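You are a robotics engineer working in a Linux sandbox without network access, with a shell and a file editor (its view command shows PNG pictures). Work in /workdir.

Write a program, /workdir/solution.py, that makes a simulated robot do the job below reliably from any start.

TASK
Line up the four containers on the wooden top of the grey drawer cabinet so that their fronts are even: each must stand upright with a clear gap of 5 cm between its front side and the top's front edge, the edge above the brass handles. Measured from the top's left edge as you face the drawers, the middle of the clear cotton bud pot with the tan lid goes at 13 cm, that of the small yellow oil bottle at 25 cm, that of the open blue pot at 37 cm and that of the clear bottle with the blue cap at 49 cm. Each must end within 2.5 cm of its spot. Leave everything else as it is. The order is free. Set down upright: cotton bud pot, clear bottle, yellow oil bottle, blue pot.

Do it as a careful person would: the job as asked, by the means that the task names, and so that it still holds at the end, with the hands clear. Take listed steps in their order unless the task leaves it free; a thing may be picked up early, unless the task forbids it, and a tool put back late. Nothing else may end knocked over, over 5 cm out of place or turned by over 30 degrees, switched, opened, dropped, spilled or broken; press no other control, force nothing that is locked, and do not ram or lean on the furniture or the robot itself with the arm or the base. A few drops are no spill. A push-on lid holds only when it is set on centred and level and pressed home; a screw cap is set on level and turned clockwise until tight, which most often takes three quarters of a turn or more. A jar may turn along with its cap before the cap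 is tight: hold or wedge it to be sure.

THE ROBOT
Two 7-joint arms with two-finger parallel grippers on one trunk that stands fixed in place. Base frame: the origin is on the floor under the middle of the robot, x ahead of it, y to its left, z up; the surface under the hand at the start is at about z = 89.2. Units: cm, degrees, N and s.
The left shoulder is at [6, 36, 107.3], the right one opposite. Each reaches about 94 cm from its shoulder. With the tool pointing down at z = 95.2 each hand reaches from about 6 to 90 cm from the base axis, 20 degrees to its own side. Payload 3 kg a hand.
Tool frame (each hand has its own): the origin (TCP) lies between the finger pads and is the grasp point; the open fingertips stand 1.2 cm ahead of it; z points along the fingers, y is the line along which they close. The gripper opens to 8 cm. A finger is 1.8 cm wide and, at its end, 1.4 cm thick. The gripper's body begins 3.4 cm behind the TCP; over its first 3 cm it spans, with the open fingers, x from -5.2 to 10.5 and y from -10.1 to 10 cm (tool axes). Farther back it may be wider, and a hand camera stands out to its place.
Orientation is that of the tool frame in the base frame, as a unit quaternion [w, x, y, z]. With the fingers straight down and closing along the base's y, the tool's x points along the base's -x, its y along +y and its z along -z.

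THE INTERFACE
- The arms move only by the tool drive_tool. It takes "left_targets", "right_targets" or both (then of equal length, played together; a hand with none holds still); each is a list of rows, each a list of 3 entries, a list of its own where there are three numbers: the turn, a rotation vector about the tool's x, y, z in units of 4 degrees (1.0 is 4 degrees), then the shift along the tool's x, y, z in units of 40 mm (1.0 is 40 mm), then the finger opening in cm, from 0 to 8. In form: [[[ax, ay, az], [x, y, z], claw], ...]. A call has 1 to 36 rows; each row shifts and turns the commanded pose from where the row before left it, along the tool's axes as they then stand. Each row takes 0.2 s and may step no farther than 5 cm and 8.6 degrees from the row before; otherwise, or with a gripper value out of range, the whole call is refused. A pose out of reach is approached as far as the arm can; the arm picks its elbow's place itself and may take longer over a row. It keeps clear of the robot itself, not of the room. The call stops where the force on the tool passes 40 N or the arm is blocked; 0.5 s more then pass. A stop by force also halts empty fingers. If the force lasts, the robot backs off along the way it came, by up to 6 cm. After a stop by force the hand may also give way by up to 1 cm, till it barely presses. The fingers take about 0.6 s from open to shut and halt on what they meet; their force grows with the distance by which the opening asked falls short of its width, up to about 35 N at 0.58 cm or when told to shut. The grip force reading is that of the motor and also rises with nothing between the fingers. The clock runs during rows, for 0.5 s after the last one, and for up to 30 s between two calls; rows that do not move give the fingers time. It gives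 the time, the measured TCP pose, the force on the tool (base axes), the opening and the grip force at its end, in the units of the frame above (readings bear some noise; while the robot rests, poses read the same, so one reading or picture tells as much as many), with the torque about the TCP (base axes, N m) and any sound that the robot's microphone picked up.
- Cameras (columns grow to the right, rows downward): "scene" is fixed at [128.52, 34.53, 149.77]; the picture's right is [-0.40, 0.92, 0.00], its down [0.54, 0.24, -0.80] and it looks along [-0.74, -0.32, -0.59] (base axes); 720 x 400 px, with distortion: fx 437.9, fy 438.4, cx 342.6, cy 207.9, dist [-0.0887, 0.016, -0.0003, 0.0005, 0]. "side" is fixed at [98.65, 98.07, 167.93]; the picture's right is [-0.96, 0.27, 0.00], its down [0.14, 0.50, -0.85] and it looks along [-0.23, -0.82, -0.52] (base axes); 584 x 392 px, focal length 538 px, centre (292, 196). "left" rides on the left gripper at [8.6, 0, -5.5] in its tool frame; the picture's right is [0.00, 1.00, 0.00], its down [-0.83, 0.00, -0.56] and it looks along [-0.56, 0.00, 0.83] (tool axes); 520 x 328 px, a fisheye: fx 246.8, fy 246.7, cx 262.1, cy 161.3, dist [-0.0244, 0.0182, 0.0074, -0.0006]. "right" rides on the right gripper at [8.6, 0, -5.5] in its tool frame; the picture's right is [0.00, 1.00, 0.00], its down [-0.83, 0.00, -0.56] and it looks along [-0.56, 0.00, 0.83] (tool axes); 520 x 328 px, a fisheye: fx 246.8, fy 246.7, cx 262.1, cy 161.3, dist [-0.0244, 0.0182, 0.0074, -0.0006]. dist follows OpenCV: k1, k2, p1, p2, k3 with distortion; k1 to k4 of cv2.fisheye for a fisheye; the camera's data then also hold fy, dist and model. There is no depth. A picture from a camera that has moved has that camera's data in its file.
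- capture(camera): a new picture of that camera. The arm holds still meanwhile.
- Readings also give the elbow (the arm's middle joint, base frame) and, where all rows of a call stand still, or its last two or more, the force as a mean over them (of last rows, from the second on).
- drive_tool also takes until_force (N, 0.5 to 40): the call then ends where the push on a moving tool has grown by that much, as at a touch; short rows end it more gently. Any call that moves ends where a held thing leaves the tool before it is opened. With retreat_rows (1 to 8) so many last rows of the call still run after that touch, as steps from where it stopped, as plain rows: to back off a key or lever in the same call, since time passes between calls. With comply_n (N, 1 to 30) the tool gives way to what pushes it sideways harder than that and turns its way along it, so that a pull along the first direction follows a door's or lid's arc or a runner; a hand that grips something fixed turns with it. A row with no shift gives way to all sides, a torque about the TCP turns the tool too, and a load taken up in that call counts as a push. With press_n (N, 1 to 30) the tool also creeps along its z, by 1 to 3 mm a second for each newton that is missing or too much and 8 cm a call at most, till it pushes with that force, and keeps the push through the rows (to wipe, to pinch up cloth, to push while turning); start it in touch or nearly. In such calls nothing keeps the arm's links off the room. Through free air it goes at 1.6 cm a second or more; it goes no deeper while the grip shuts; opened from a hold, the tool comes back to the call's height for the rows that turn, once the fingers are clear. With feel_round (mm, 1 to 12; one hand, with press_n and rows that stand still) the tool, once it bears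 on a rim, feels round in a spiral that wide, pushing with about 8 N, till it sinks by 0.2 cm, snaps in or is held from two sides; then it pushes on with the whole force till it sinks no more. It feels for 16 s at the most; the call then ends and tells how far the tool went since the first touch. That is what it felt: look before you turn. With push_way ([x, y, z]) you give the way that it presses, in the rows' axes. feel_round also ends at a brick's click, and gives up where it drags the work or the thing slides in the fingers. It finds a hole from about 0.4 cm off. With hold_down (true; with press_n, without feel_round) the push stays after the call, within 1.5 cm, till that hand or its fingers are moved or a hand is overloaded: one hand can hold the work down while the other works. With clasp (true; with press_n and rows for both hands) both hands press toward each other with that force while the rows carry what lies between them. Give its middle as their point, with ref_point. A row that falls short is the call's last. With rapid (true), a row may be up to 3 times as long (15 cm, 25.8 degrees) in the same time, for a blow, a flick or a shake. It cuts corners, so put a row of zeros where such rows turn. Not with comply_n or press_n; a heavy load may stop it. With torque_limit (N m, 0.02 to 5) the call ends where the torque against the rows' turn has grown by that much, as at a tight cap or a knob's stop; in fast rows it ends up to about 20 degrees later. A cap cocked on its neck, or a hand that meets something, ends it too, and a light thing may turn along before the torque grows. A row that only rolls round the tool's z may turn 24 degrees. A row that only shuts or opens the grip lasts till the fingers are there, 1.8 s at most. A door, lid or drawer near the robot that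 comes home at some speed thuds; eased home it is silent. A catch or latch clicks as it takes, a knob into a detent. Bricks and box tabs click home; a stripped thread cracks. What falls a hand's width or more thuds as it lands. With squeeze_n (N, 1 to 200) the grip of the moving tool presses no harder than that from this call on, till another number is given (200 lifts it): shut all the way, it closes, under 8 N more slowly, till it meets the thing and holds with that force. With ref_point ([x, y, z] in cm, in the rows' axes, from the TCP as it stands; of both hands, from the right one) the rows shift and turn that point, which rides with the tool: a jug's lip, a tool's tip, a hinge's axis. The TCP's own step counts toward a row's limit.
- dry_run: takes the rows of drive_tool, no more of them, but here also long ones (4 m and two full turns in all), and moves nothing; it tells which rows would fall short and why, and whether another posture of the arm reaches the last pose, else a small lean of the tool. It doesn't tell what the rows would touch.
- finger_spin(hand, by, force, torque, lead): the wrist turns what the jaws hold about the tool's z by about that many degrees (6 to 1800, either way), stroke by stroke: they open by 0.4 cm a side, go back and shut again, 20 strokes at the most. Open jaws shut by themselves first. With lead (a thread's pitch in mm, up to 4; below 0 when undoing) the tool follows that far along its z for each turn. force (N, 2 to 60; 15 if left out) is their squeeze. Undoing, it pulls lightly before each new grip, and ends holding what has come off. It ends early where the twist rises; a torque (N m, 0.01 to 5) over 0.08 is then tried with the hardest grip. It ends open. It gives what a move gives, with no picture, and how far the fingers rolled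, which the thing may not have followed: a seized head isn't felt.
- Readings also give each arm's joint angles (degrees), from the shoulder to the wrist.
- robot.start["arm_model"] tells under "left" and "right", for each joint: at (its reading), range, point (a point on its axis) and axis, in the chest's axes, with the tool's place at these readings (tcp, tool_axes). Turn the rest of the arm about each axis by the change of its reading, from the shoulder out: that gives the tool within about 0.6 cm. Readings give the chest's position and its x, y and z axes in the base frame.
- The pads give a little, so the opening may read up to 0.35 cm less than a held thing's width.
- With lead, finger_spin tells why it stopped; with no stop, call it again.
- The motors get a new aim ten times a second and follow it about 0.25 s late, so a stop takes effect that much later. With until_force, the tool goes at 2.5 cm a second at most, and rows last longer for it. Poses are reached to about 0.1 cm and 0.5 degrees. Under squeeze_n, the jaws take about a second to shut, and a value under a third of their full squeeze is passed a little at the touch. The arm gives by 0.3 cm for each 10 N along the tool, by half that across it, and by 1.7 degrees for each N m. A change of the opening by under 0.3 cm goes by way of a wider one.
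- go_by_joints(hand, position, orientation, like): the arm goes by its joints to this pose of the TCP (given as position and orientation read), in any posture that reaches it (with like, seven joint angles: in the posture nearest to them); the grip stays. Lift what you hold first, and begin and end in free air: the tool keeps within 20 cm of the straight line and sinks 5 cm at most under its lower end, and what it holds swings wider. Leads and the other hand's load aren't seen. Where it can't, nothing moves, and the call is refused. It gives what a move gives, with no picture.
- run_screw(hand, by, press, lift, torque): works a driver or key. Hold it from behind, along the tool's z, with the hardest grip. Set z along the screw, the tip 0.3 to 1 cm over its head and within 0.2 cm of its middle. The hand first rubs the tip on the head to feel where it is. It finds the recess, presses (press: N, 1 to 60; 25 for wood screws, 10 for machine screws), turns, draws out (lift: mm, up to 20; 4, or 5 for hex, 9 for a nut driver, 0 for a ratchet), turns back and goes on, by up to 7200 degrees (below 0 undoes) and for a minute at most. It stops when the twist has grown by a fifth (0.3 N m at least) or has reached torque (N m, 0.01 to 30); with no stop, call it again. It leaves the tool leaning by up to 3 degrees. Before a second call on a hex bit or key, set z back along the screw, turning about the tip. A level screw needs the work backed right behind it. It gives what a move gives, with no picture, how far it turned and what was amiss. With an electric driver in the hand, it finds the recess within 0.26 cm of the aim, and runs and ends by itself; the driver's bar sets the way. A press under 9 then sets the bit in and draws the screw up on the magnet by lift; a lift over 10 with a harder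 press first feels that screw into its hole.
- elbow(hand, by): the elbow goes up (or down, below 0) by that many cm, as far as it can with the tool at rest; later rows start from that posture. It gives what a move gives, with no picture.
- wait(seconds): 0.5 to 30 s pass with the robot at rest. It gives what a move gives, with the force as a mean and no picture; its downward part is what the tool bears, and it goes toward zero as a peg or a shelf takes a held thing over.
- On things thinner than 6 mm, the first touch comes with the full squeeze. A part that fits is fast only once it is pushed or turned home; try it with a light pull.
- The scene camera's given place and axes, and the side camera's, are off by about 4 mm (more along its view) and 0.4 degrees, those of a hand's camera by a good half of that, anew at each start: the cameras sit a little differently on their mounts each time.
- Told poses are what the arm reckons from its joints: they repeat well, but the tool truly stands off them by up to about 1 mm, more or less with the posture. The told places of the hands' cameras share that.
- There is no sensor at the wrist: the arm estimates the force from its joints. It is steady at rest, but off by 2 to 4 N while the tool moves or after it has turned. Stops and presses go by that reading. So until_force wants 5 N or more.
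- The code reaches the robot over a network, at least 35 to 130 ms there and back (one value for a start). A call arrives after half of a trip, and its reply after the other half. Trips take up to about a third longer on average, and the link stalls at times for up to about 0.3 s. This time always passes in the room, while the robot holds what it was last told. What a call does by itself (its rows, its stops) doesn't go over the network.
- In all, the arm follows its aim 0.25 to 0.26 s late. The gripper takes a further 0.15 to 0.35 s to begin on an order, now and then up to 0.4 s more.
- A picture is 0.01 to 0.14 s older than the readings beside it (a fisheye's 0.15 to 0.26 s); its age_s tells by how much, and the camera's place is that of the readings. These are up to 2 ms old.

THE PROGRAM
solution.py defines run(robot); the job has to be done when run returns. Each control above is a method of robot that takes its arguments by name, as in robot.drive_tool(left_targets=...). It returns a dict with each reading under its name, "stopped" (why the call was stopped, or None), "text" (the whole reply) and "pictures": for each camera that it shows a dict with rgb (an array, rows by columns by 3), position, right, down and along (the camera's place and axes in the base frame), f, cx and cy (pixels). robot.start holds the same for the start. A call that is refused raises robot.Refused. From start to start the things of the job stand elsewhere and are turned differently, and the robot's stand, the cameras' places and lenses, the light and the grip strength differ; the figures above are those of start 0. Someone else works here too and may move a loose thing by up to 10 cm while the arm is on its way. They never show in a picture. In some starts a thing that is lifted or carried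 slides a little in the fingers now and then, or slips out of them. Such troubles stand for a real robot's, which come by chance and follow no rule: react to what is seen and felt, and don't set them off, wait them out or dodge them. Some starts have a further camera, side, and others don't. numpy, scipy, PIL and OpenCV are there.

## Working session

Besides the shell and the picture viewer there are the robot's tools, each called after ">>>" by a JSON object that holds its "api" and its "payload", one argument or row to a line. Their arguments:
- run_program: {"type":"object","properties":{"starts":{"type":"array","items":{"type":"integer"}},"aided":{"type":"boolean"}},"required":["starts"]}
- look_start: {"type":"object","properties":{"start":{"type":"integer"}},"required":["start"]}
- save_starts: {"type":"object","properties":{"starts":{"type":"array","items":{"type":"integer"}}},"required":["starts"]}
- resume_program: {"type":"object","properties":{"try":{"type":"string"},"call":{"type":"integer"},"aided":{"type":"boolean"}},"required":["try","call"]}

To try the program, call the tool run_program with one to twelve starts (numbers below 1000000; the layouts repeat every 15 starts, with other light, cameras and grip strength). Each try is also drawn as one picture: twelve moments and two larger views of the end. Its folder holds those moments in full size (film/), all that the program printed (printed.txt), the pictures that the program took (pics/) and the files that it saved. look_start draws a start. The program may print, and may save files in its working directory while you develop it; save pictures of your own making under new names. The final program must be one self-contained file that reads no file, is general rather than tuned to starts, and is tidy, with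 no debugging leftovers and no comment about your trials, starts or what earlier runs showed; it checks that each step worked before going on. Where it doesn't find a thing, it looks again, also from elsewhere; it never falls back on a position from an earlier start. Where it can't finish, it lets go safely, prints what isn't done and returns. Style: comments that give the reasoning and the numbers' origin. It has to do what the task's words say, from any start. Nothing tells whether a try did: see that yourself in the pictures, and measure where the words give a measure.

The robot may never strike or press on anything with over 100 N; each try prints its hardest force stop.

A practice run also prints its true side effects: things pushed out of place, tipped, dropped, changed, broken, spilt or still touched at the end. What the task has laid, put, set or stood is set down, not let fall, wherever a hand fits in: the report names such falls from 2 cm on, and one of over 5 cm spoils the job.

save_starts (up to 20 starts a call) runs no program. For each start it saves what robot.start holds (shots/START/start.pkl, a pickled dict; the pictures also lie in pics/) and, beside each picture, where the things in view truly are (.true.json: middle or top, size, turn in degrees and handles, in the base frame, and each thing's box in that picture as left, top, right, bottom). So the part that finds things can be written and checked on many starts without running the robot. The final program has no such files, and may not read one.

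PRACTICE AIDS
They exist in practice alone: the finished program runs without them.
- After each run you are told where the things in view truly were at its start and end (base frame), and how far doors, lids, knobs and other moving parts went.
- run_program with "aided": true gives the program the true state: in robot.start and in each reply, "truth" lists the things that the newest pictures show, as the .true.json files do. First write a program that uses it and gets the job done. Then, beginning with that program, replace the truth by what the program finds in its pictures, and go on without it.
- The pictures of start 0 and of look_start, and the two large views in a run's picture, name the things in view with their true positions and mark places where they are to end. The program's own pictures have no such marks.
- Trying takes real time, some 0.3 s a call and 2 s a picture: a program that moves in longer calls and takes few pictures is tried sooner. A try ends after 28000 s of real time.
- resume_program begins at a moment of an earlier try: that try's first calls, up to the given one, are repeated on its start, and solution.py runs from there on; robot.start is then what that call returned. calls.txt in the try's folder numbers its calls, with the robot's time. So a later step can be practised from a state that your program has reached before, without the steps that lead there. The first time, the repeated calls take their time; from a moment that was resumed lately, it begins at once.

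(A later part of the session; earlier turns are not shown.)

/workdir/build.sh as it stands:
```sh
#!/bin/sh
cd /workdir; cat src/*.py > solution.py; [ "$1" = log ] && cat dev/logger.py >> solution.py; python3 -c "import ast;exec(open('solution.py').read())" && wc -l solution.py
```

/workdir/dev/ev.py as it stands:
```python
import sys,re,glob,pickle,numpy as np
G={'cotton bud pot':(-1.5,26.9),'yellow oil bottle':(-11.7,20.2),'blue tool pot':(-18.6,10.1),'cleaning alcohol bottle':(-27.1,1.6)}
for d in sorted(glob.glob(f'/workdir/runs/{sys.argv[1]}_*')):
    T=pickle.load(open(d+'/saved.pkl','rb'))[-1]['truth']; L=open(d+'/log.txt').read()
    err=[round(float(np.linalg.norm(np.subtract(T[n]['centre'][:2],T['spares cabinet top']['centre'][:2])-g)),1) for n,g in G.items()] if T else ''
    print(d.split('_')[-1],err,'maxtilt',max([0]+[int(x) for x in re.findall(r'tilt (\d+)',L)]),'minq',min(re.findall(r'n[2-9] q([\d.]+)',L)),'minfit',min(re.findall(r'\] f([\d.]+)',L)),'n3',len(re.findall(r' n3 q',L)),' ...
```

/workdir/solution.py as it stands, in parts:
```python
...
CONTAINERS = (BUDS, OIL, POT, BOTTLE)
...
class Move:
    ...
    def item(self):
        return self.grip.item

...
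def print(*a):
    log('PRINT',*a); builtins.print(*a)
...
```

```bash
cd /workdir/dev; python3 ev.py 009; grep -n -B12 -A12 "PRINT The yellow" ../runs/009_start0/log.txt | cut -c1-260; echo ------; grep -n -B9 -A6 "PRINT The clear" ../runs/009_start1/log.txt | cut -c1-220
```

```text
start0 [0.2, 0.1, 0.2, 0.2] maxtilt 1 minq 0.00 minfit 0.48 n3 0 cleR0 yelL28 yelL10 cotL42 bluL20
start1 [0.4, 0.6, 0.4, 0.4] maxtilt 3 minq 0.34 minfit 0.33 n3 0 yelL28 cotL35 bluR0 cleR0 cleR0 cleR10 cleR10
start10 [0.2, 0.4, 0.2, 0.3] maxtilt 1 minq 0.00 minfit 0.30 n3 1 cotL20 bluR0 yelL28 cotL42 cleR0
start11 [0.4, 0.4, 0.5, 0.4] maxtilt 1 minq 0.00 minfit 0.39 n3 0 cleR0 yelL28 cotL35 bluR0
start14 [0.3, 0.3, 0.4, 0.3] maxtilt 1 minq 0.00 minfit 0.24 n3 0 yelL10 bluR0 cotL28 cleR0
start2 [0.4, 0.3, 0.2, 0.4] maxtilt 1 minq 0.61 minfit 0.36 n3 0 yelL0 cotL35 bluR0 cleR0
start21 [0.4, 0.3, 0.4, 0.7] maxtilt 3 minq 0.00 minfit 0.41 n3 0 cotL10 cleR0 yelL10 bluR0 bluL10 bluL0
start7 [0.4, 0.3, 0.2, 0.2] maxtilt 1 minq 0.00 minfit 0.38 n3 1 cotL10 yelL28 bluR0 cleR0
60-    pic 14 left reach_round
61-    fit yellow oil bottle [77.67  3.    0.  ] -> [77.32  3.05  0.1 ] f0.74 p1.00
62-    pic 15 right confirm_others
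63-  t59.6 left 14 {'until_force': 7.0} [77.12, 3.3, 92.59] w 4.99 0.1 F [-0.4, 0.9, 1.2] q [22, 41, 2, 87, 27, 30, -53]  
64-  t62.0 left 3 {'squeeze_n': 20.0} [77.13, 3.29, 92.61] w 2.32 17.9 F [0.3, 0.7, 1.1] q [22, 41, 2, 87, 27, 30, -53]  
65-        truth yellow oil bottle [77.4, 2.7, 92.2] -> [77.4, 2.7, 93.7] tilt 0 yaw 101.0
66-  t63.5 left 5  [77.11, 3.25, 94.12] w 2.32 17.2 F [-1.2, 0.4, -0.1] q [22, 40, 2, 87, 26, 32, -52]  
67-    pic 16 left carry
68-    fit yellow oil bottle [77.3   2.98  0.75] -> [77.42  2.99  1.41] f0.69 p0.52
69-    pic 17 right confirm_others
70-        truth yellow oil bottle [77.4, 2.7, 93.7] -> [77.5, 6.9, 92.2] tilt 0 yaw 140.0
71-  t67.3 left 11  [75.4, 7.88, 94.18] w 0.0 2.4 F [0.8, -1.6, 0.0] q [36, 34, -14, 101, 22, 18, -18] stopped in row 11 (left hand): the held thing left the tool; the commanded pose is now the measured one {'stopped in row 11 (left hand)': 'the held thing lef
72:PRINT The yellow oil bottle: the carry was stopped. Looking again.
73-  t68.9 left 3  [75.42, 7.96, 94.17] w 5.05 0.1 F [0.1, 0.8, 0.3] q [36, 34, -14, 101, 22, 18, -18]  
74-  t70.5 left 5  [75.37, 7.96, 97.73] w 5.05 0.0 F [-0.5, 0.8, 0.5] q [36, 31, -15, 101, 21, 22, -17]  
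75-  t72.5 left 7  [75.38, 7.95, 107.89] w 5.05 0.0 F [-0.4, 1.1, 1.1] q [38, 24, -18, 96, 15, 33, -12]  
76-  t75.3 left 11  [54.03, 33.0, 125.99] w 8.0 0.1 F [-0.3, 0.9, 0.4] q [36, -26, -30, 119, 1, 69, -44]  
77-    pic 18 left survey
78-    pic 19 right survey
79-    locate cotton bud pot n2 q0.70 [93.62 15.78]
80-    locate yellow oil bottle n2 q0.73 [77.77  7.11]
81-    locate blue pot n2 q0.67 [80.18 -4.92]
82-    locate clear bottle n2 q0.68 [58.44 -5.59]
83-MOVE yellow oil bottle left t10 s0.1 y-40>-35 c0.7 [77.77  7.11]>[73.7  12.77]
84-  t81.1 left 11  [75.16, 9.23, 107.68] w 4.99 0.2 F [-1.0, 0.2, 1.0] q [39, 33, -25, 77, 19, 65, -29]  
------
142-        truth cleaning alcohol bottle [57.8, -16.5, 97.6] -> [57.8, -16.5, 97.5] tilt 0 yaw 5.0
143-    pic 36 right carry
144-    fit clear bottle [ 57.68 -16.56   0.75] -> [ 57.77 -16.45   1.58] f0.40 p0.81
145-    pic 37 left confirm_others
146-        truth cleaning alcohol bottle [57.8, -16.5, 97.5] -> [54.5, -11.9, 96.1] tilt 3 yaw 9.0
147-        truth cap [57.8, -16.5, 103.6] -> [54.4, -11.6, 102.2] tilt 3 yaw 9.0
148-  t129.6 right 8  [54.36, -11.51, 103.73] w 4.58 22.4 F [0.5, -1.0, -1.5] q [25, 1, 1, 123, 0, 56, 2]  
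149-    pic 38 right carry
150-    fit clear bottle [ 54.36 -11.51   0.75] -> [ 54.36 -11.54   0.13] f0.55 p0.99
151:PRINT The clear bottle: it slid in the fingers. Looking again.
152-        truth cap [54.4, -11.6, 102.2] -> [54.4, -11.5, 102.2] tilt 3 yaw 9.0
153-  t131.0 right 6 {'until_force': 7.0} [54.38, -11.47, 103.73] w 4.58 21.8 F [0.6, -0.4, -1.0] q [25, 1, 2, 123, 0, 56, 2] stopped in row 3 (right hand): the force on the tool changed by as much as was asked; the comm
154-        truth cleaning alcohol bottle [54.5, -11.9, 96.1] -> [55.0, -12.9, 96.1] tilt 2 yaw 9.0
155-        truth cap [54.4, -11.5, 102.2] -> [55.0, -12.8, 102.1] tilt 2 yaw 9.0
156-  t132.6 right 3  [54.39, -11.45, 103.66] w 7.47 0.2 F [0.2, -0.3, -0.2] q [25, 1, 2, 123, 0, 56, 2]  
157-        truth cleaning alcohol bottle [55.0, -12.9, 96.1] -> [55.5, -14.2, 96.0] tilt 0 yaw 10.0
--
177-  t145.2 right 11 {'until_force': 7.0} [55.59, -14.25, 102.1] w 7.47 0.1 F [-0.1, -1.2, 1.5] q [23, 2, 0, 124, 0, 54, -6]  
178-        truth cleaning alcohol bottle [55.5, -14.2, 96.0] -> [55.5, -14.3, 96.0] tilt 0 yaw 10.0
179-        truth cap [55.5, -14.2, 102.1] -> [55.6, -14.3, 102.1] tilt 0 yaw 10.0
180-  t146.8 right 3 {'squeeze_n': 35.0} [55.58, -14.23, 102.1] w 4.6 21.8 F [-0.1, -1.2, 1.8] q [23, 2, 0, 124, 0, 54, -6]  
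181-        truth cleaning alcohol bottle [55.5, -14.3, 96.0] -> [55.6, -14.3, 96.3] tilt 0 yaw 11.0
182-        truth cap [55.6, -14.3, 102.1] -> [55.5, -14.3, 102.4] tilt 0 yaw 11.0
183-  t148.9 right 5  [55.59, -14.27, 103.53] w 4.58 21.6 F [0.9, -2.8, -5.6] q [23, 1, 0, 123, 0, 56, -6]  
184-    pic 44 right carry
185-    fit clear bottle [ 55.59 -14.27   0.75] -> [ 55.52 -14.27   0.35] f0.55 p0.99
186:PRINT The clear bottle: it slid in the fingers. Looking again.
187-        truth cleaning alcohol bottle [55.6, -14.3, 96.3] -> [55.6, -14.3, 96.0] tilt 0 yaw 11.0
188-        truth cap [55.5, -14.3, 102.4] -> [55.6, -14.3, 102.1] tilt 0 yaw 11.0
189-  t150.3 right 5 {'until_force': 7.0} [55.64, -14.25, 103.21] w 4.58 21.6 F [0.3, 0.1, -0.5] q [23, 1, 0, 123, 0, 56, -6] stopped in row 3 (right hand): the force on the tool changed by as much as was asked; the comm
190-  t151.9 right 3  [55.64, -14.24, 103.21] w 7.47 0.1 F [-0.3, 0.5, 2.1] q [23, 1, 0, 123, 0, 56, -6]  
191-  t153.3 right 4  [55.62, -14.17, 105.92] w 7.47 0.0 F [-1.7, 1.8, 1.5] q [23, 0, 0, 121, 0, 59, -6]  
192-  t154.3 right 2  [55.59, -14.23, 107.6] w 7.47 0.1 F [-0.3, 4.2, 1.3] q [23, -1, 0, 119, 0, 62, -6]  
--
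207-    fit clear bottle [ 55.57 -14.25   0.  ] -> [ 55.62 -14.29   0.04] f0.65 p1.00
208-    pic 49 left confirm_others
209-  t165.2 right 11 {'until_force': 7.0} [55.56, -14.38, 102.05] w 7.47 0.0 F [-1.8, 0.2, 1.6] q [20, -2, 3, 132, 2, 40, -8]  
210-  t166.8 right 3 {'squeeze_n': 35.0} [55.55, -14.36, 102.07] w 4.58 22.2 F [-1.8, 0.5, 1.3] q [20, -2, 3, 132, 2, 40, -8]  
211-        truth cleaning alcohol bottle [55.6, -14.3, 96.0] -> [55.7, -14.4, 96.4] tilt 0 yaw 10.0
212-        truth cap [55.6, -14.3, 102.1] -> [55.7, -14.3, 102.4] tilt 0 yaw 10.0
213-  t169.0 right 5  [55.57, -14.42, 103.51] w 4.58 21.6 F [0.6, -0.8, -4.1] q [20, -3, 3, 131, 2, 43, -8]  
214-    pic 50 right carry
215-    fit clear bottle [ 55.68 -14.36   0.75] -> [ 55.55 -14.37   0.5 ] f0.41 p0.94
216:PRINT The clear bottle: it slid in the fingers. Looking again.
217-        truth cleaning alcohol bottle [55.7, -14.4, 96.4] -> [55.7, -14.4, 96.0] tilt 0 yaw 11.0
218-        truth cap [55.7, -14.3, 102.4] -> [55.7, -14.3, 102.1] tilt 0 yaw 11.0
219-  t170.6 right 5 {'until_force': 7.0} [55.61, -14.38, 103.2] w 4.58 22.2 F [0.6, 0.9, -1.5] q [20, -3, 3, 131, 2, 42, -8] stopped in row 4 (right hand): the force on the tool changed by as much as was asked; the comm
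220-        truth cap [55.7, -14.3, 102.1] -> [55.7, -14.4, 102.1] tilt 0 yaw 10.0
221-  t172.2 right 3  [55.51, -14.39, 103.19] w 7.47 0.0 F [0.4, 0.4, 0.8] q [20, -3, 3, 131, 2, 42, -8]  
222-  t173.6 right 4  [55.53, -14.4, 105.89] w 7.47 0.1 F [2.3, 1.2, -0.3] q [20, -5, 3, 130, 2, 46, -8]  
```

View /workdir/runs/009_start1/film.png

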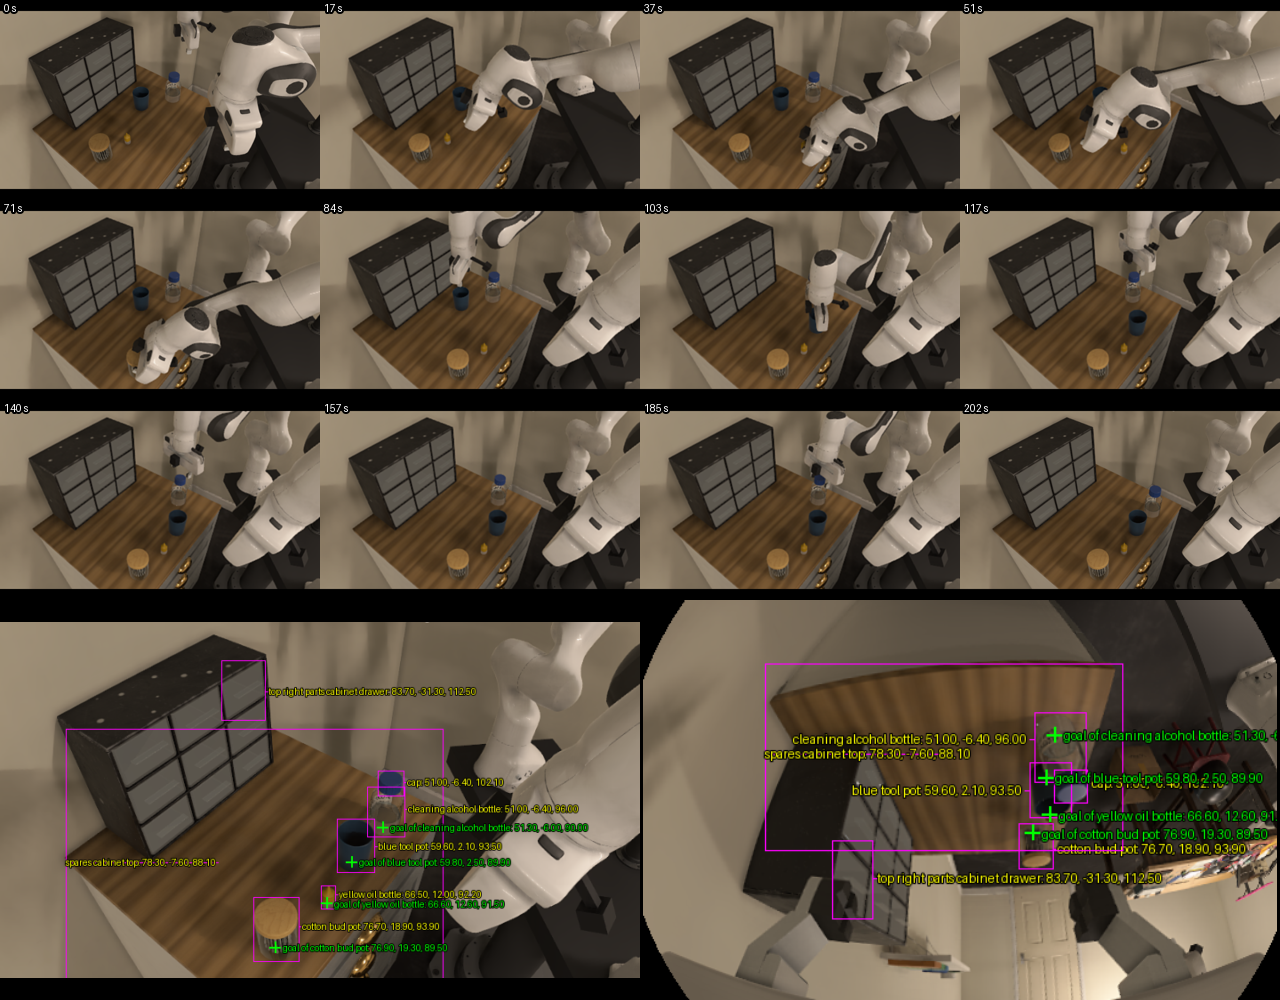

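```bash
cd /workdir/dev; sed -n 150,168p ../runs/009_start1/log.txt | cut -c1-200; for s in 0 1 2 7 10 11 14 21; do echo "== $s"; grep -n -E "q0\.[0-4]|\] f0\.[0-3]|TOP" ../runs/009_start$s/log.txt | cut -c1-220; done
```

```text
    fit clear bottle [ 54.36 -11.51   0.75] -> [ 54.36 -11.54   0.13] f0.55 p0.99
PRINT The clear bottle: it slid in the fingers. Looking again.
        truth cap [54.4, -11.6, 102.2] -> [54.4, -11.5, 102.2] tilt 3 yaw 9.0
  t131.0 right 6 {'until_force': 7.0} [54.38, -11.47, 103.73] w 4.58 21.8 F [0.6, -0.4, -1.0] q [25, 1, 2, 123, 0, 56, 2] stopped in row 3 (right hand): the force on the tool changed by as much as was
        truth cleaning alcohol bottle [54.5, -11.9, 96.1] -> [55.0, -12.9, 96.1] tilt 2 yaw 9.0
        truth cap [54.4, -11.5, 102.2] -> [55.0, -12.8, 102.1] tilt 2 yaw 9.0
  t132.6 right 3  [54.39, -11.45, 103.66] w 7.47 0.2 F [0.2, -0.3, -0.2] q [25, 1, 2, 123, 0, 56, 2]  
        truth cleaning alcohol bottle [55.0, -12.9, 96.1] -> [55.5, -14.2, 96.0] tilt 0 yaw 10.0
        truth cap [55.0, -12.8, 102.1] -> [55.5, -14.2, 102.1] tilt 0 yaw 10.0
  t134.0 right 4  [54.37, -11.46, 105.96] w 7.47 0.1 F [-0.9, 0.9, 1.4] q [25, 0, 2, 121, 0, 60, 2]  
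  t135.0 right 2  [54.35, -11.46, 107.58] w 7.47 0.0 F [-1.3, 1.6, -1.1] q [25, -1, 2, 119, 0, 62, 2]  
  t137.5 right 9  [42.89, -34.09, 125.88] w 7.97 0.0 F [0.4, 0.9, 1.7] q [19, -45, -15, 135, 0, 72, -33]  
    pic 39 left survey
    pic 40 right survey
    locate cotton bud pot n2 q0.76 [76.52 18.99]
    locate yellow oil bottle n2 q0.69 [66.55 11.79]
    locate blue pot n2 q0.58 [59.61  1.75]
    locate clear bottle n2 q0.68 [ 55.41 -14.37]
MOVE clear bottle right t0 s0.0 y30>30 c0.4 [ 55.41 -14.37]>[50.99 -6.37]
== 0
5:TOP Top(corner=array([87.03018426, 34.8109627 ]), yaw=np.float64(-45.09307537946355), width=np.float64(61.595467113362474), free_depth=np.float64(41.17109374998795)) shifts [array([-0.24, -0.05,  0.11]), array([ 0.13, 
169:    locate cotton bud pot n2 q0.00 None
175:    locate cotton bud pot n2 q0.00 None
== 1
5:TOP Top(corner=array([79.47464847, 34.39688782]), yaw=np.float64(-44.77797054848954), width=np.float64(61.30943193566873), free_depth=np.float64(40.984326171868986)) shifts [array([ 0.07, -0.07,  0.28]), array([-0.04, 
35:    locate cotton bud pot n2 q0.34 [88.97 10.14]
102:    fit blue pot [ 72.58 -13.48   0.75] -> [ 72.53 -13.48   1.58] f0.38 p0.87
107:    fit blue pot [70.89 -6.16  0.75] -> [70.83 -6.14  1.58] f0.34 p0.84
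112:    fit blue pot [66.57 -0.95  0.75] -> [66.53 -0.96  1.64] f0.33 p0.84
246:    fit clear bottle [ 55.63 -14.43   0.75] -> [ 55.94 -14.05   1.29] f0.37 p0.87
252:    fit clear bottle [ 53.4  -10.32   0.75] -> [53.73 -9.93  1.33] f0.35 p0.85
270:    locate blue pot n2 q0.47 [59.45  2.01]
== 2
5:TOP Top(corner=array([83.08618235, 31.00800546]), yaw=np.float64(-44.90929551923034), width=np.float64(61.54238654806127), free_depth=np.float64(41.30415039060861)) shifts [array([0.34, 0.29, 0.19]), array([-0.01,  0.1
105:    fit blue pot [ 74.47 -11.87   0.75] -> [ 74.44 -11.87   1.61] f0.38 p0.85
110:    fit blue pot [70.29 -5.62  0.75] -> [70.2  -5.62  1.61] f0.36 p0.84
== 7
5:TOP Top(corner=array([83.64957384, 30.79240551]), yaw=np.float64(-45.43335795072268), width=np.float64(61.54404512133836), free_depth=np.float64(40.99531249999366)) shifts [array([ 0.15, -0.05,  0.27]), array([-0.02,  
9:    locate yellow oil bottle n2 q0.35 [79.77 -5.71]
15:    locate yellow oil bottle n3 q0.40 [78.93 -4.51]
19:    locate yellow oil bottle n4 q0.40 [78.93 -4.51]
23:    locate yellow oil bottle n5 q0.47 [78.79 -4.41]
40:    locate yellow oil bottle n2 q0.00 None
84:    locate cotton bud pot n2 q0.28 [81.45 15.77]
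119:    fit blue pot [ 74.36 -11.04   0.75] -> [ 74.32 -11.04   1.5 ] f0.38 p0.70
124:    fit blue pot [68.86 -5.99  0.75] -> [68.83 -6.02  1.58] f0.39 p0.72
== 10
5:TOP Top(corner=array([79.53935363, 34.71961436]), yaw=np.float64(-44.65547396864764), width=np.float64(61.48805055442677), free_depth=np.float64(41.29682617185884)) shifts [array([-0.14, -0.07, -0.29]), array([0.31, 0.
20:    fit cotton bud pot [85.16 13.48  0.  ] -> [83.3  11.48 -0.28] f0.30 p0.00
51:    fit blue pot [73.9  -4.8   0.75] -> [73.74 -4.86  1.58] f0.31 p0.83
57:    fit blue pot [67.88  0.15  0.75] -> [67.75  0.04  1.61] f0.30 p0.68
71:    locate blue pot n2 q0.49 [59.68  2.59]
90:    locate cotton bud pot n2 q0.00 None
131:    locate yellow oil bottle n2 q0.00 None
140:    locate yellow oil bottle n2 q0.00 None
147:    locate yellow oil bottle n2 q0.00 None
202:    locate blue pot n2 q0.48 [59.49  2.45]
203:    locate clear bottle n2 q0.41 [51.13 -5.99]
== 11
5:TOP Top(corner=array([79.4622407 , 34.51352186]), yaw=np.float64(-44.97732386204805), width=np.float64(61.178381331997464), free_depth=np.float64(41.101513671865135)) shifts [array([ 0.06,  0.09, -0.59]), array([-0.32,
70:    locate cotton bud pot n2 q0.00 None
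149:    fit blue pot [ 74.39 -10.09   0.75] -> [ 74.27 -10.1    1.61] f0.39 p0.85
== 14
5:TOP Top(corner=array([83.13296663, 31.02817291]), yaw=np.float64(-45.12249943425885), width=np.float64(61.30218330145084), free_depth=np.float64(41.285839843734145)) shifts [array([ 0.14,  0.35, -0.2 ]), array([0.2 , 0
21:    locate blue pot n2 q0.20 [ 78.36 -10.8 ]
29:    locate cotton bud pot n2 q0.00 None
30:    locate blue pot n2 q0.09 [ 78.4  -10.84]
59:    fit blue pot [ 78.4  -10.94   0.75] -> [ 78.24 -10.89   1.53] f0.34 p0.84
64:    fit blue pot [71.58 -2.34  0.75] -> [71.43 -2.43  1.5 ] f0.26 p0.74
69:    fit blue pot [66.53  0.7   0.75] -> [66.42  0.66  1.5 ] f0.24 p0.66
94:    locate yellow oil bottle n2 q0.00 None
103:    locate yellow oil bottle n2 q0.00 None
== 21
5:TOP Top(corner=array([79.72303175, 34.37551494]), yaw=np.float64(-45.04541300089187), width=np.float64(61.4939435785394), free_depth=np.float64(41.11249999998983)) shifts [array([0.22, 0.17, 0.08]), array([ 0.02,  0.08
102:    locate cotton bud pot n2 q0.00 None
108:    locate cotton bud pot n2 q0.00 None
205:    locate cotton bud pot n2 q0.09 [67.93 -4.61]
214:    locate cotton bud pot n2 q0.00 None
215:    locate yellow oil bottle n2 q0.00 None
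```

```bash
cd /workdir; cp -r src dev/src_v2; cat > dev/force_shallow.py <<'E'

_gf=grips_for
@functools.lru_cache(maxsize=None)
def grips_for(item):
    gs=_gf(item)
    for g in gs:
        g.cost = (0.0 if g.short>0.7*item.grip_width/2 else 150.0) + 0.1*abs(g.tilt-52)
    return sorted(gs,key=lambda g:g.cost)
E
./build.sh log; cat dev/force_shallow.py >> solution.py; python3 - <<'E'
exec(open('/workdir/solution.py').read())
for c in CONTAINERS:
    print(c.name,[(int(g.tilt),round(float(g.short),1),round(float(g.width),2),round(float(g.height),1)) for g in grips_for(c)])
E
rm -f log.txt
```

```text
1116 solution.py
cotton bud pot [(55, 2.9, 6.6, 7.5), (48, 2.9, 6.6, 7.5), (42, 2.9, 6.6, 7.5), (62, 2.9, 6.6, 7.5), (55, 0.6, 7.25, 8.7), (55, 1.8, 7.2, 7.5), (48, 0.5, 7.25, 8.5), (48, 1.8, 7.2, 7.5), (42, 0.5, 7.25, 8.4), (62, 0.6, 7.25, 8.9), (42, 1.8, 7.2, 7.5), (62, 1.8, 7.2, 7.5), (35, 0.4, 7.25, 8.1), (28, 0.3, 7.25, 7.9), (20, 0.2, 7.25, 7.6), (10, 0.1, 7.25, 7.5), (0, 0.0, 7.25, 7.5)]
yellow oil bottle [(48, 1.0, 2.4, 4.3), (42, 1.0, 2.4, 3.4), (48, 0.5, 2.4, 4.3), (48, 0.6, 2.4, 4.3), (42, 0.5, 2.4, 3.4), (42, 0.6, 2.4, 3.4), (35, 0.4, 2.4, 3.4), (28, 0.3, 2.4, 3.4), (20, 0.2, 2.4, 3.4), (10, 0.1, 2.4, 3.4), (0, 0.0, 2.4, 3.4)]
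blue pot [(55, 2.8, 6.42, 6.5), (48, 2.8, 6.42, 6.5), (42, 2.8, 6.42, 6.5), (62, 2.8, 6.42, 7.0), (55, 0.6, 7.0, 7.5), (55, 1.8, 6.96, 6.5), (48, 0.5, 7.0, 7.4), (48, 1.8, 6.96, 6.5), (42, 0.5, 7.0, 7.2), (62, 0.6, 7.0, 7.6), (42, 1.8, 6.96, 6.5), (62, 1.8, 6.96, 7.0), (35, 0.4, 7.0, 7.0), (28, 0.3, 7.0, 6.8), (20, 0.2, 7.0, 6.5), (10, 0.1, 7.0, 6.5), (0, 0.0, 7.0, 6.5)]
clear bottle [(55, 1.8, 4.52, 12.9), (48, 1.8, 4.52, 12.9), (42, 1.8, 4.52, 12.9), (62, 1.8, 4.52, 12.9), (55, 0.6, 4.6, 12.9), (55, 1.1, 4.6, 12.9), (48, 0.5, 4.6, 12.9), (48, 1.1, 4.6, 12.9), (42, 0.5, 4.6, 12.9), (62, 0.6, 4.6, 12.9), (42, 1.1, 4.6, 12.9), (62, 1.1, 4.6, 12.9), (35, 0.4, 4.6, 12.9), (28, 0.3, 4.6, 12.9), (20, 0.2, 4.6, 12.9), (10, 0.1, 4.6, 12.9), (0, 0.0, 4.6, 12.9)]
```

>>> {"api": "run_program", "payload": {
  "starts": [0,10,11,26],
  "aided": true
}}

```text
start 0: the program ran to its end; ended at 300 s after 182 calls; force stops 0; side effects: none; picture: runs/010_start0/film.png
truly, at the start (base frame, cm): cotton bud pot middle [93.8, 15.2, 93.9], turned 41.0 degrees; spares cabinet top middle [85.4, -7.6, 88.1], turned -45.0 degrees; cleaning alcohol bottle middle [67.4, -2.0, 96.0], turned 176.0 degrees; yellow oil bottle middle [77.4, 2.7, 92.2], turned 101.0 degrees; blue tool pot middle [80.0, -5.3, 93.5], turned -157.0 degrees; cap middle [67.4, -2.0, 102.1], turned 176.0 degrees; top right parts cabinet drawer middle [90.8, -31.2, 112.5], slid to 0.0 (shut 0.0, open 12.5); middle right parts cabinet drawer middle [90.8, -31.2, 102.7], slid to 0.0 (shut 0.0, open 12.5); top middle parts cabinet drawer middle [99.9, -22.1, 112.5], slid to 0.0 (shut 0.0, open 12.5); bottom right parts cabinet drawer middle [90.8, -31.2, 93.0], slid to 0.0 (shut 0.0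, open 12.5)
truly, at the end (base frame, cm): cotton bud pot middle [98.1, 14.2, 93.9], turned 27.0 degrees; spares cabinet top middle [85.4, -7.6, 88.1], turned -45.0 degrees; cleaning alcohol bottle middle [58.3, -6.1, 96.0], turned 176.0 degrees; yellow oil bottle middle [77.4, 2.7, 92.2], turned 101.0 degrees; blue tool pot middle [80.3, -13.3, 93.5], turned -157.0 degrees; cap middle [58.3, -6.1, 102.1], turned 176.0 degrees
truly, parts that move: top right parts cabinet drawer slides from 0 (shut) to 125 (open) mm: 0 at the start, 0 to 0 on the way, 0 at the end; middle right parts cabinet drawer slides from 0 (shut) to 125 (open) mm: 0 at the start, 0 to 0 on the way, 0 at the end; top middle parts cabinet drawer slides from 0 (shut) to 125 (open) mm: 0 at the start, 0 to 0 on the way, 0 at the end; bottom right parts cabinet drawer slides from 0 (shut) to 125 (open) mm: 0 at the start, 0 to 0 on the way, 0 at the end; top spares cabinet drawer slides from 0 (shut) to 475 (open) mm: 0 at the start, 0 to 0 on the way, 0 at the end; middle left parts cabinet drawer slides from 0 (shut) to 125 (open) mm: 0 at the start, 0 to 0 on the way, 0 at the end; bottom left parts cabinet drawer slides from 0 (shut) to 125 (open) mm: 0 at the start, 0 to 0 on the way, 0 at the end; top left parts cabinet drawer slides from 0 (shut) to 125 (open) mm: 0 at the start, 0 to 0 on the way, 0 at the end
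The cotton bud pot: the fingers did not shut on it. Looking again.
The cotton bud pot: the fingers did not shut on it. Looking again.
The cotton bud pot: it stands off the planned place. Looking again.
The cotton bud pot: the arm cannot follow the planned way. Looking again.
The cotton bud pot: the arm cannot follow the planned way. Looking again.
The cotton bud pot: the arm cannot follow the planned way. Looking again.
The cotton bud pot: it stands off the planned place. Looking again.
The cotton bud pot: it stands off the planned place. Looking again.
The cotton bud pot: the arm cannot follow the planned way. Looking again.
The cotton bud pot: the arm cannot follow the planned way. Looking again.
The cotton bud pot: the arm cannot follow the planned way. Looking again.
The cotton bud pot: the arm cannot follow the planned way. Looking again.
The cotton bud pot: the arm cannot follow the planned way. Looking again.
The cotton bud pot: the arm cannot follow the planned way. Looking again.
The cotton bud pot: the arm cannot follow the planned way. Looking again.
The cotton bud pot: the arm cannot follow the planned way. Looking again.
The cotton bud pot: the arm cannot follow the planned way. Looking again.
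The yellow oil bottle: the blue pot has moved. Looking again.
The cotton bud pot: the arm cannot follow the planned way. Looking again.
The cotton bud pot: the arm cannot follow the planned way. Looking again.
The cotton bud pot: the arm cannot follow the planned way. Looking again.
The cotton bud pot: the arm cannot follow the planned way. Looking again.
The cotton bud pot: it stands off the planned place. Looking again.
Not done: the cotton bud pot was last seen 15.3 cm from its spot.
Not done: the yellow oil bottle was last seen 10.4 cm from its spot.
Not done: the blue pot was last seen 20.6 cm from its spot.

start 10: the program ran to its end; ended at 405 s after 249 calls; force stops 0; side effects: none; picture: runs/010_start10/film.png
truly, at the start (base frame, cm): cotton bud pot middle [85.3, 13.3, 93.9], turned 37.0 degrees; spares cabinet top middle [78.4, -7.6, 88.1], turned -45.0 degrees; cleaning alcohol bottle middle [60.7, -14.0, 96.0], turned -60.0 degrees; yellow oil bottle middle [85.3, 0.8, 92.2], turned -46.0 degrees; blue tool pot middle [77.4, -12.4, 93.5], turned -104.0 degrees; cap middle [60.7, -14.0, 102.1], turned -60.0 degrees; top right parts cabinet drawer middle [83.7, -31.2, 112.5], slid to 0.0 (shut 0.0, open 12.5); middle right parts cabinet drawer middle [83.7, -31.2, 102.7], slid to 0.0 (shut 0.0, open 12.5); top middle parts cabinet drawer middle [92.9, -22.1, 112.5], slid to 0.0 (shut 0.0, open 12.5); bottom right parts cabinet drawer middle [83.7, -31.2, 93.0], slid to 0.0 (shut 0.0, open 12.5); middle middle parts cabinet drawer middle [92.9, -22.1, 102.7], slid to 0.0 (shut 0.0, open 12.5)
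truly, at the end (base frame, cm): cotton bud pot middle [76.6, 19.6, 93.9], turned -56.0 degrees; spares cabinet top middle [78.4, -7.6, 88.1], turned -45.0 degrees; cleaning alcohol bottle middle [50.7, -7.1, 96.0], turned -54.0 degrees; yellow oil bottle middle [66.8, 12.6, 92.2], turned -36.0 degrees; blue tool pot middle [77.4, -12.4, 93.5], turned -104.0 degrees; cap middle [50.7, -7.1, 102.1], turned -54.0 degrees; top right parts cabinet drawer middle [83.7, -31.2, 112.5], slid to 0.0 (shut 0.0, open 12.5)
truly, parts that move: top right parts cabinet drawer slides from 0 (shut) to 125 (open) mm: 0 at the start, 0 to 0 on the way, 0 at the end; middle right parts cabinet drawer slides from 0 (shut) to 125 (open) mm: 0 at the start, 0 to 0 on the way, 0 at the end; top middle parts cabinet drawer slides from 0 (shut) to 125 (open) mm: 0 at the start, 0 to 0 on the way, 0 at the end; bottom right parts cabinet drawer slides from 0 (shut) to 125 (open) mm: 0 at the start, 0 to 0 on the way, 0 at the end; middle middle parts cabinet drawer slides from 0 (shut) to 125 (open) mm: 0 at the start, 0 to 0 on the way, 0 at the end; top spares cabinet drawer slides from 0 (shut) to 475 (open) mm: 0 at the start, 0 to 0 on the way, 0 at the end; top left parts cabinet drawer slides from 0 (shut) to 125 (open) mm: 0 at the start, 0 to 0 on the way, 0 at the end; middle left parts cabinet drawer slides from 0 (shut) to 125 (open) mm: 0 at the start, 0 to 0 on the way, 0 at the end
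The cotton bud pot: the fingers did not shut on it. Looking again.
The cotton bud pot: it slid in the fingers. Looking again.
The cotton bud pot: the fingers did not shut on it. Looking again.
The cotton bud pot: the fingers did not shut on it. Looking again.
The cotton bud pot: the fingers did not shut on it. Looking again.
The cotton bud pot: the arm cannot follow the planned way. Looking again.
The blue pot: the arm cannot follow the planned way. Looking again.
The blue pot: the arm cannot follow the planned way. Looking again.
The blue pot: the arm cannot follow the planned way. Looking again.
The blue pot: the arm cannot follow the planned way. Looking again.
The blue pot: the arm cannot follow the planned way. Looking again.
The blue pot: the arm cannot follow the planned way. Looking again.
The blue pot: the arm cannot follow the planned way. Looking again.
The blue pot: the arm cannot follow the planned way. Looking again.
The blue pot: the arm cannot follow the planned way. Looking again.
The blue pot: the arm cannot follow the planned way. Looking again.
The blue pot: the arm cannot follow the planned way. Looking again.
The blue pot: the arm cannot follow the planned way. Looking again.
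The blue pot: the arm cannot follow the planned way. Looking again.
The blue pot: the arm cannot follow the planned way. Looking again.
The blue pot: the arm cannot follow the planned way. Looking again.
Not done: the blue pot was last seen 23.5 cm from its spot.

start 11: the program ran to its end; ended at 918 s after 344 calls; force stops 0; side effects: none; picture: runs/010_start11/film.png
truly, at the start (base frame, cm): cotton bud pot middle [92.3, 15.5, 93.9], turned -156.0 degrees; spares cabinet top middle [78.4, -7.6, 88.1], turned -45.0 degrees; cleaning alcohol bottle middle [59.9, -3.4, 96.0], turned -2.0 degrees; yellow oil bottle middle [82.0, 4.7, 92.2], turned -6.0 degrees; blue tool pot middle [74.5, -10.1, 93.5], turned 13.0 degrees; cap middle [59.9, -3.4, 102.1], turned -2.0 degrees; top right parts cabinet drawer middle [83.7, -31.2, 112.5], slid to 0.0 (shut 0.0, open 12.5); middle right parts cabinet drawer middle [83.7, -31.2, 102.7], slid to 0.0 (shut 0.0, open 12.5)
truly, at the end (base frame, cm): cotton bud pot middle [100.6, 13.4, 93.9], turned -140.0 degrees; spares cabinet top middle [78.4, -7.6, 88.1], turned -45.0 degrees; cleaning alcohol bottle middle [49.9, -6.8, 96.0], turned -2.0 degrees; yellow oil bottle middle [66.3, 12.3, 92.2], turned -25.0 degrees; blue tool pot middle [59.4, 2.3, 93.5], turned -98.0 degrees; cap middle [49.9, -6.8, 102.1], turned -2.0 degrees; top right parts cabinet drawer middle [83.7, -31.2, 112.5], slid to 0.0 (shut 0.0, open 12.5)
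truly, parts that move: top right parts cabinet drawer slides from 0 (shut) to 125 (open) mm: 0 at the start, 0 to 0 on the way, 0 at the end; middle right parts cabinet drawer slides from 0 (shut) to 125 (open) mm: 0 at the start, 0 to 0 on the way, 0 at the end; top spares cabinet drawer slides from 0 (shut) to 475 (open) mm: 0 at the start, 0 to 0 on the way, 0 at the end; bottom right parts cabinet drawer slides from 0 (shut) to 125 (open) mm: 0 at the start, 0 to 0 on the way, 0 at the end; middle middle parts cabinet drawer slides from 0 (shut) to 125 (open) mm: 0 at the start, 0 to 0 on the way, 0 at the end; top middle parts cabinet drawer slides from 0 (shut) to 125 (open) mm: 0 at the start, 0 to 0 on the way, 0 at the end; bottom middle parts cabinet drawer slides from 0 (shut) to 125 (open) mm: 0 at the start, 0 to 0 on the way, -0 at the end; middle left parts cabinet drawer slides from 0 (shut) to 125 (open) mm: 0 at the start, 0 to 0 on the way, 0 at the end
The clear bottle: it stands off the planned place. Looking again.
The cotton bud pot: the fingers did not shut on it. Looking again.
The cotton bud pot: the fingers did not shut on it. Looking again.
The cotton bud pot: the fingers did not shut on it. Looking again.
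The blue pot: the fingers did not shut on it. Looking again.
The blue pot: the fingers did not shut on it. Looking again.
The blue pot: the fingers did not shut on it. Looking again.
The blue pot: the fingers did not shut on it. Looking again.
The blue pot: it slid in the fingers. Looking again.
The blue pot: the fingers did not shut on it. Looking again.
The blue pot: it slid in the fingers. Looking again.
The blue pot: the fingers did not shut on it. Looking again.
The blue pot: it slid in the fingers. Looking again.
The blue pot: the fingers did not shut on it. Looking again.
The blue pot: it slid in the fingers. Looking again.
The blue pot: the cotton bud pot has moved. Looking again.
The blue pot: the fingers did not shut on it. Looking again.
The blue pot: it slid in the fingers. Looking again.
Not done: the cotton bud pot was last seen 24.3 cm from its spot.

start 26: the program ran to its end; ended at 698 s after 421 calls; force stops 0; side effects: cotton bud pot tipped; cotton bud pot on the floor; picture: runs/010_start26/film.png
truly, at the start (base frame, cm): cotton bud pot middle [92.3, 15.5, 93.9], turned -156.0 degrees; spares cabinet top middle [78.3, -7.6, 88.1], turned -45.0 degrees; cleaning alcohol bottle middle [59.9, -3.5, 96.0], turned -2.0 degrees; yellow oil bottle middle [82.0, 4.7, 92.2], turned -6.0 degrees; blue tool pot middle [74.5, -10.1, 93.5], turned 13.0 degrees; cap middle [59.9, -3.5, 102.1], turned -2.0 degrees; top right parts cabinet drawer middle [83.7, -31.3, 112.5], slid to 0.0 (shut 0.0, open 12.5); middle right parts cabinet drawer middle [83.7, -31.3, 102.7], slid to 0.0 (shut 0.0, open 12.5); bottom right parts cabinet drawer middle [83.7, -31.3, 93.0], slid to 0.0 (shut 0.0, open 12.5); top middle parts cabinet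 drawer middle [92.8, -22.1, 112.5], slid to 0.0 (shut 0.0, open 12.5); middle middle parts cabinet drawer middle [92.8, -22.1, 102.7], slid to 0.0 (shut 0.0, open 12.5); bottom middle parts cabinet drawer middle [92.8, -22.1, 93.0], slid to 0.0 (shut 0.0, open 12.5); top spares cabinet drawer middle [72.5, -1.8, 77.9], slid to 0.0 (shut 0.0, open 47.5)
truly, at the end (base frame, cm): cotton bud pot middle [149.4, 67.3, 3.7], turned -46.0 degrees; spares cabinet top middle [78.3, -7.6, 88.1], turned -45.0 degrees; cleaning alcohol bottle middle [51.2, -6.0, 96.0], turned -2.0 degrees; yellow oil bottle middle [66.9, 12.7, 92.2], turned 11.0 degrees; blue tool pot middle [80.6, -16.0, 93.5], turned -59.0 degrees; cap middle [51.2, -6.0, 102.1], turned -2.0 degrees; top right parts cabinet drawer middle [83.7, -31.3, 112.5], slid to 0.0 (shut 0.0, open 12.5)
truly, parts that move: top right parts cabinet drawer slides from 0 (shut) to 125 (open) mm: 0 at the start, 0 to 0 on the way, 0 at the end; middle right parts cabinet drawer slides from 0 (shut) to 125 (open) mm: 0 at the start, 0 to 0 on the way, 0 at the end; bottom right parts cabinet drawer slides from 0 (shut) to 125 (open) mm: 0 at the start, 0 to 0 on the way, 0 at the end; top middle parts cabinet drawer slides from 0 (shut) to 125 (open) mm: 0 at the start, 0 to 0 on the way, 0 at the end; middle middle parts cabinet drawer slides from 0 (shut) to 125 (open) mm: 0 at the start, 0 to 0 on the way, 0 at the end; bottom middle parts cabinet drawer slides from 0 (shut) to 125 (open) mm: 0 at the start, 0 to 0 on the way, 0 at the end; top spares cabinet drawer slides from 0 (shut) to 475 (open) mm: 0 at the start, 0 to 0 on the way, 0 at the end; middle left parts cabinet drawer slides from 0 (shut) to 125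 (open) mm: 0 at the start, 0 to 0 on the way, 0 at the end
The blue pot: the fingers did not shut on it. Looking again.
The blue pot: the fingers did not shut on it. Looking again.
The blue pot: the fingers did not shut on it. Looking again.
The cotton bud pot: the fingers did not shut on it. Looking again.
The cotton bud pot: it is not where it stood. Looking again.
The cotton bud pot: the fingers did not shut on it. Looking again.
The cotton bud pot: the fingers did not shut on it. Looking again.
The cotton bud pot: the fingers did not shut on it. Looking again.
The blue pot: the arm cannot follow the planned way. Looking again.
The blue pot: the arm cannot follow the planned way. Looking again.
The blue pot: the arm cannot follow the planned way. Looking again.
The blue pot: the arm cannot follow the planned way. Looking again.
The blue pot: the arm cannot follow the planned way. Looking again.
The blue pot: the arm cannot follow the planned way. Looking again.
The blue pot: the arm cannot follow the planned way. Looking again.
The blue pot: the arm cannot follow the planned way. Looking again.
The blue pot: the arm cannot follow the planned way. Looking again.
The blue pot: the arm cannot follow the planned way. Looking again.
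The blue pot: the arm cannot follow the planned way. Looking again.
The blue pot: the arm cannot follow the planned way. Looking again.
The blue pot: the arm cannot follow the planned way. Looking again.
The blue pot: the arm cannot follow the planned way. Looking again.
Not done: the cotton bud pot was not seen standing on the top.
Not done: the blue pot was last seen 28.0 cm from its spot.
```

```bash
cd /workdir/runs; for s in 0 10 11 26; do echo "== $s"; grep -E "MOVE|squeeze_n|PRINT" 010_start$s/log.txt | cut -c1-130 | awk '/MOVE/{m=$0;next} /squeeze/{sub(/.*\] w/,"w");sub(/ F.*/,""); print m " ==> " $0}' | cut -c6-120 | head -30; done; grep -h "dry" 010_start*/log.txt | grep "fall short" | cut -c1-330 | sed 's/[0-9.]\+/N/g' | sort | uniq -c | sort -rn | head
```

```text
== 0
cotton bud pot left t48 s2.9 y-15>-15 c0.9 [93.81 15.54]>[83.91 19.45] ==> w 0.0 26.9
clear bottle left t48 s1.8 y-35>-35 c0.9 [67.34 -1.95]>[58.31 -5.86] ==> w 4.23 34.6
cotton bud pot left t48 s2.9 y-15>-15 c1.2 [96.12 15.05]>[83.91 19.45] ==> w 0.06 0.2
== 10
cotton bud pot left t42 s2.9 y-15>-15 c1.4 [85.21 13.5 ]>[76.6  19.38] ==> w 0.0 1.7
cotton bud pot left t42 s2.9 y-15>-15 c1.5 [87.41 12.94]>[76.6  19.38] ==> w 6.4 24.9
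yellow oil bottle left t42 s1.0 y-10>0 c16.6 [85.74  0.74]>[66.38 12.59] ==> w 2.26 20.3
cotton bud pot left t48 s2.9 y-15>-35 c3.3 [89.9  13.12]>[76.6  19.38] ==> w 0.0 32.4
cotton bud pot left t48 s2.9 y-20>-35 c3.7 [91.71 12.23]>[76.6  19.38] ==> w 3.22 0.0
clear bottle right t42 s1.8 y25>30 c1.6 [ 60.84 -14.01]>[51.16 -6.1 ] ==> w 4.6 32.7
cotton bud pot left t42 s2.9 y-15>0 c9.6 [93.9  11.52]>[76.6  19.38] ==> w 0.0 28.0
cotton bud pot left t55 s2.9 y-25>-65 c18.4 [96.42 10.71]>[76.6  19.38] ==> w 6.54 24.5
== 11
clear bottle right t42 s1.8 y30>30 c1.5 [60.96 -2.84]>[50.83 -6.1 ] ==> w 4.65 22.7
yellow oil bottle left t42 s1.0 y-25>-45 c4.4 [82.29  4.42]>[66.16 12.51] ==> w 2.28 17.9
cotton bud pot left t42 s2.9 y-10>0 c11.5 [91.78 15.62]>[76.4  19.24] ==> w 0.0 17.7
cotton bud pot left t42 s2.9 y-10>0 c19.8 [93.99 15.04]>[76.4  19.24] ==> w 0.0 18.0
cotton bud pot left t48 s2.9 y-15>-35 c31.9 [96.32 14.36]>[76.4  19.24] ==> w 0.0 18.0
blue pot left t42 s2.8 y-45>-55 c8.9 [ 74.38 -10.11]>[59.34  2.36] ==> w 0.0 18.2
blue pot left t42 s2.8 y-45>-55 c8.9 [ 77.   -12.27]>[59.34  2.36] ==> w 0.0 17.9
blue pot left t42 s2.8 y-45>-55 c15.2 [ 78.89 -14.96]>[59.34  2.36] ==> w 0.0 18.1
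blue pot left t48 s2.8 y-45>-85 c27.2 [ 80.38 -16.27]>[59.34  2.36] ==> w 4.66 22.5
blue pot left t48 s2.8 y-40>-85 c28.8 [ 81.01 -16.13]>[59.34  2.36] ==> w 5.98 23.1
blue pot left t42 s2.8 y-40>-55 c21.5 [ 80.19 -14.69]>[59.34  2.36] ==> w 0.0 18.2
blue pot left t48 s2.8 y-35>-85 c33.2 [ 81.84 -15.4 ]>[59.34  2.36] ==> w 5.96 23.1
blue pot left t42 s2.8 y-35>-55 c27.5 [ 81.01 -14.37]>[59.34  2.36] ==> w 0.0 21.0
blue pot left t48 s2.8 y-30>-85 c38.0 [ 82.49 -14.7 ]>[59.34  2.36] ==> w 5.75 22.0
blue pot left t42 s2.8 y-35>-55 c32.2 [ 81.06 -14.2 ]>[59.34  2.36] ==> w 0.0 18.0
blue pot left t48 s2.8 y-35>-85 c43.0 [ 82.49 -14.7 ]>[59.34  2.36] ==> w 5.88 23.0
blue pot left t42 s2.8 y-35>-55 c35.1 [ 80.87 -13.75]>[59.34  2.36] ==> w 6.24 23.4
blue pot left t42 s2.8 y-35>-55 c39.9 [ 80.89 -13.63]>[59.34  2.36] ==> w 0.0 18.6
blue pot left t48 s2.8 y-30>-85 c48.2 [ 82.99 -14.2 ]>[59.34  2.36] ==> w 5.97 23.1
blue pot left t48 s2.8 y-30>-85 c44.8 [ 81.32 -13.21]>[59.34  2.36] ==> w 6.26 22.8
== 26
clear bottle right t42 s1.8 y30>30 c1.4 [59.9  -3.39]>[51.2  -5.87] ==> w 4.33 20.6
blue pot left t42 s2.8 y-55>-65 c5.8 [74.46 -9.81]>[59.75  2.54] ==> w 0.0 16.3
blue pot left t42 s2.8 y-55>-65 c5.7 [ 76.53 -11.71]>[59.75  2.54] ==> w 0.0 16.1
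blue pot left t48 s2.8 y-55>-85 c10.5 [ 78.27 -13.38]>[59.75  2.54] ==> w 0.0 12.4
yellow oil bottle left t42 s1.0 y-20>0 c2.8 [82.31  4.82]>[66.62 12.66] ==> w 2.28 21.0
cotton bud pot left t42 s2.9 y-10>0 c11.5 [92.18 15.69]>[76.9  19.34] ==> w 0.0 10.0
cotton bud pot left t48 s2.9 y-10>0 c9.5 [88.66 18.53]>[76.9  19.34] ==> w 0.0 16.4
cotton bud pot left t48 s2.9 y-10>0 c15.5 [90.42 18.24]>[76.9  19.34] ==> w 0.0 16.9
cotton bud pot left t42 s2.9 y-10>0 c41.3 [93.79 18.09]>[76.9  19.34] ==> w 0.0 16.8
     16     dry left hand would fall short: row N, N, N (row N: joint N at its end (N is at the shoulder); short by N cm and N degrees; another posture of the arm reaches the last pose)
     12     dry left hand would fall short: row N, N, N, N, N, N, N (row N: joint N at its end (N is at the shoulder); short by N cm and N degrees; another posture of the arm reaches the last pose)
      9     dry left hand would fall short: row N, N, N, N (row N: joint N at its end (N is at the shoulder); short by N cm and N degrees; another posture of the arm reaches the last pose)
      6     dry left hand would fall short: row N, N (row N: joint N at its end (N is at the shoulder); short by N cm and N degrees; another posture of the arm reaches the last pose)
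      2     dry left hand would fall short: row N, N, N, N, N, N (row N: joint N at its end (N is at the shoulder); short by N cm and N degrees; another posture of the arm reaches the last pose)
      1     dry left hand would fall short: row N (row N: joint N at its end (N is at the shoulder); short by N cm and N degrees; another posture of the arm reaches the last pose)
```

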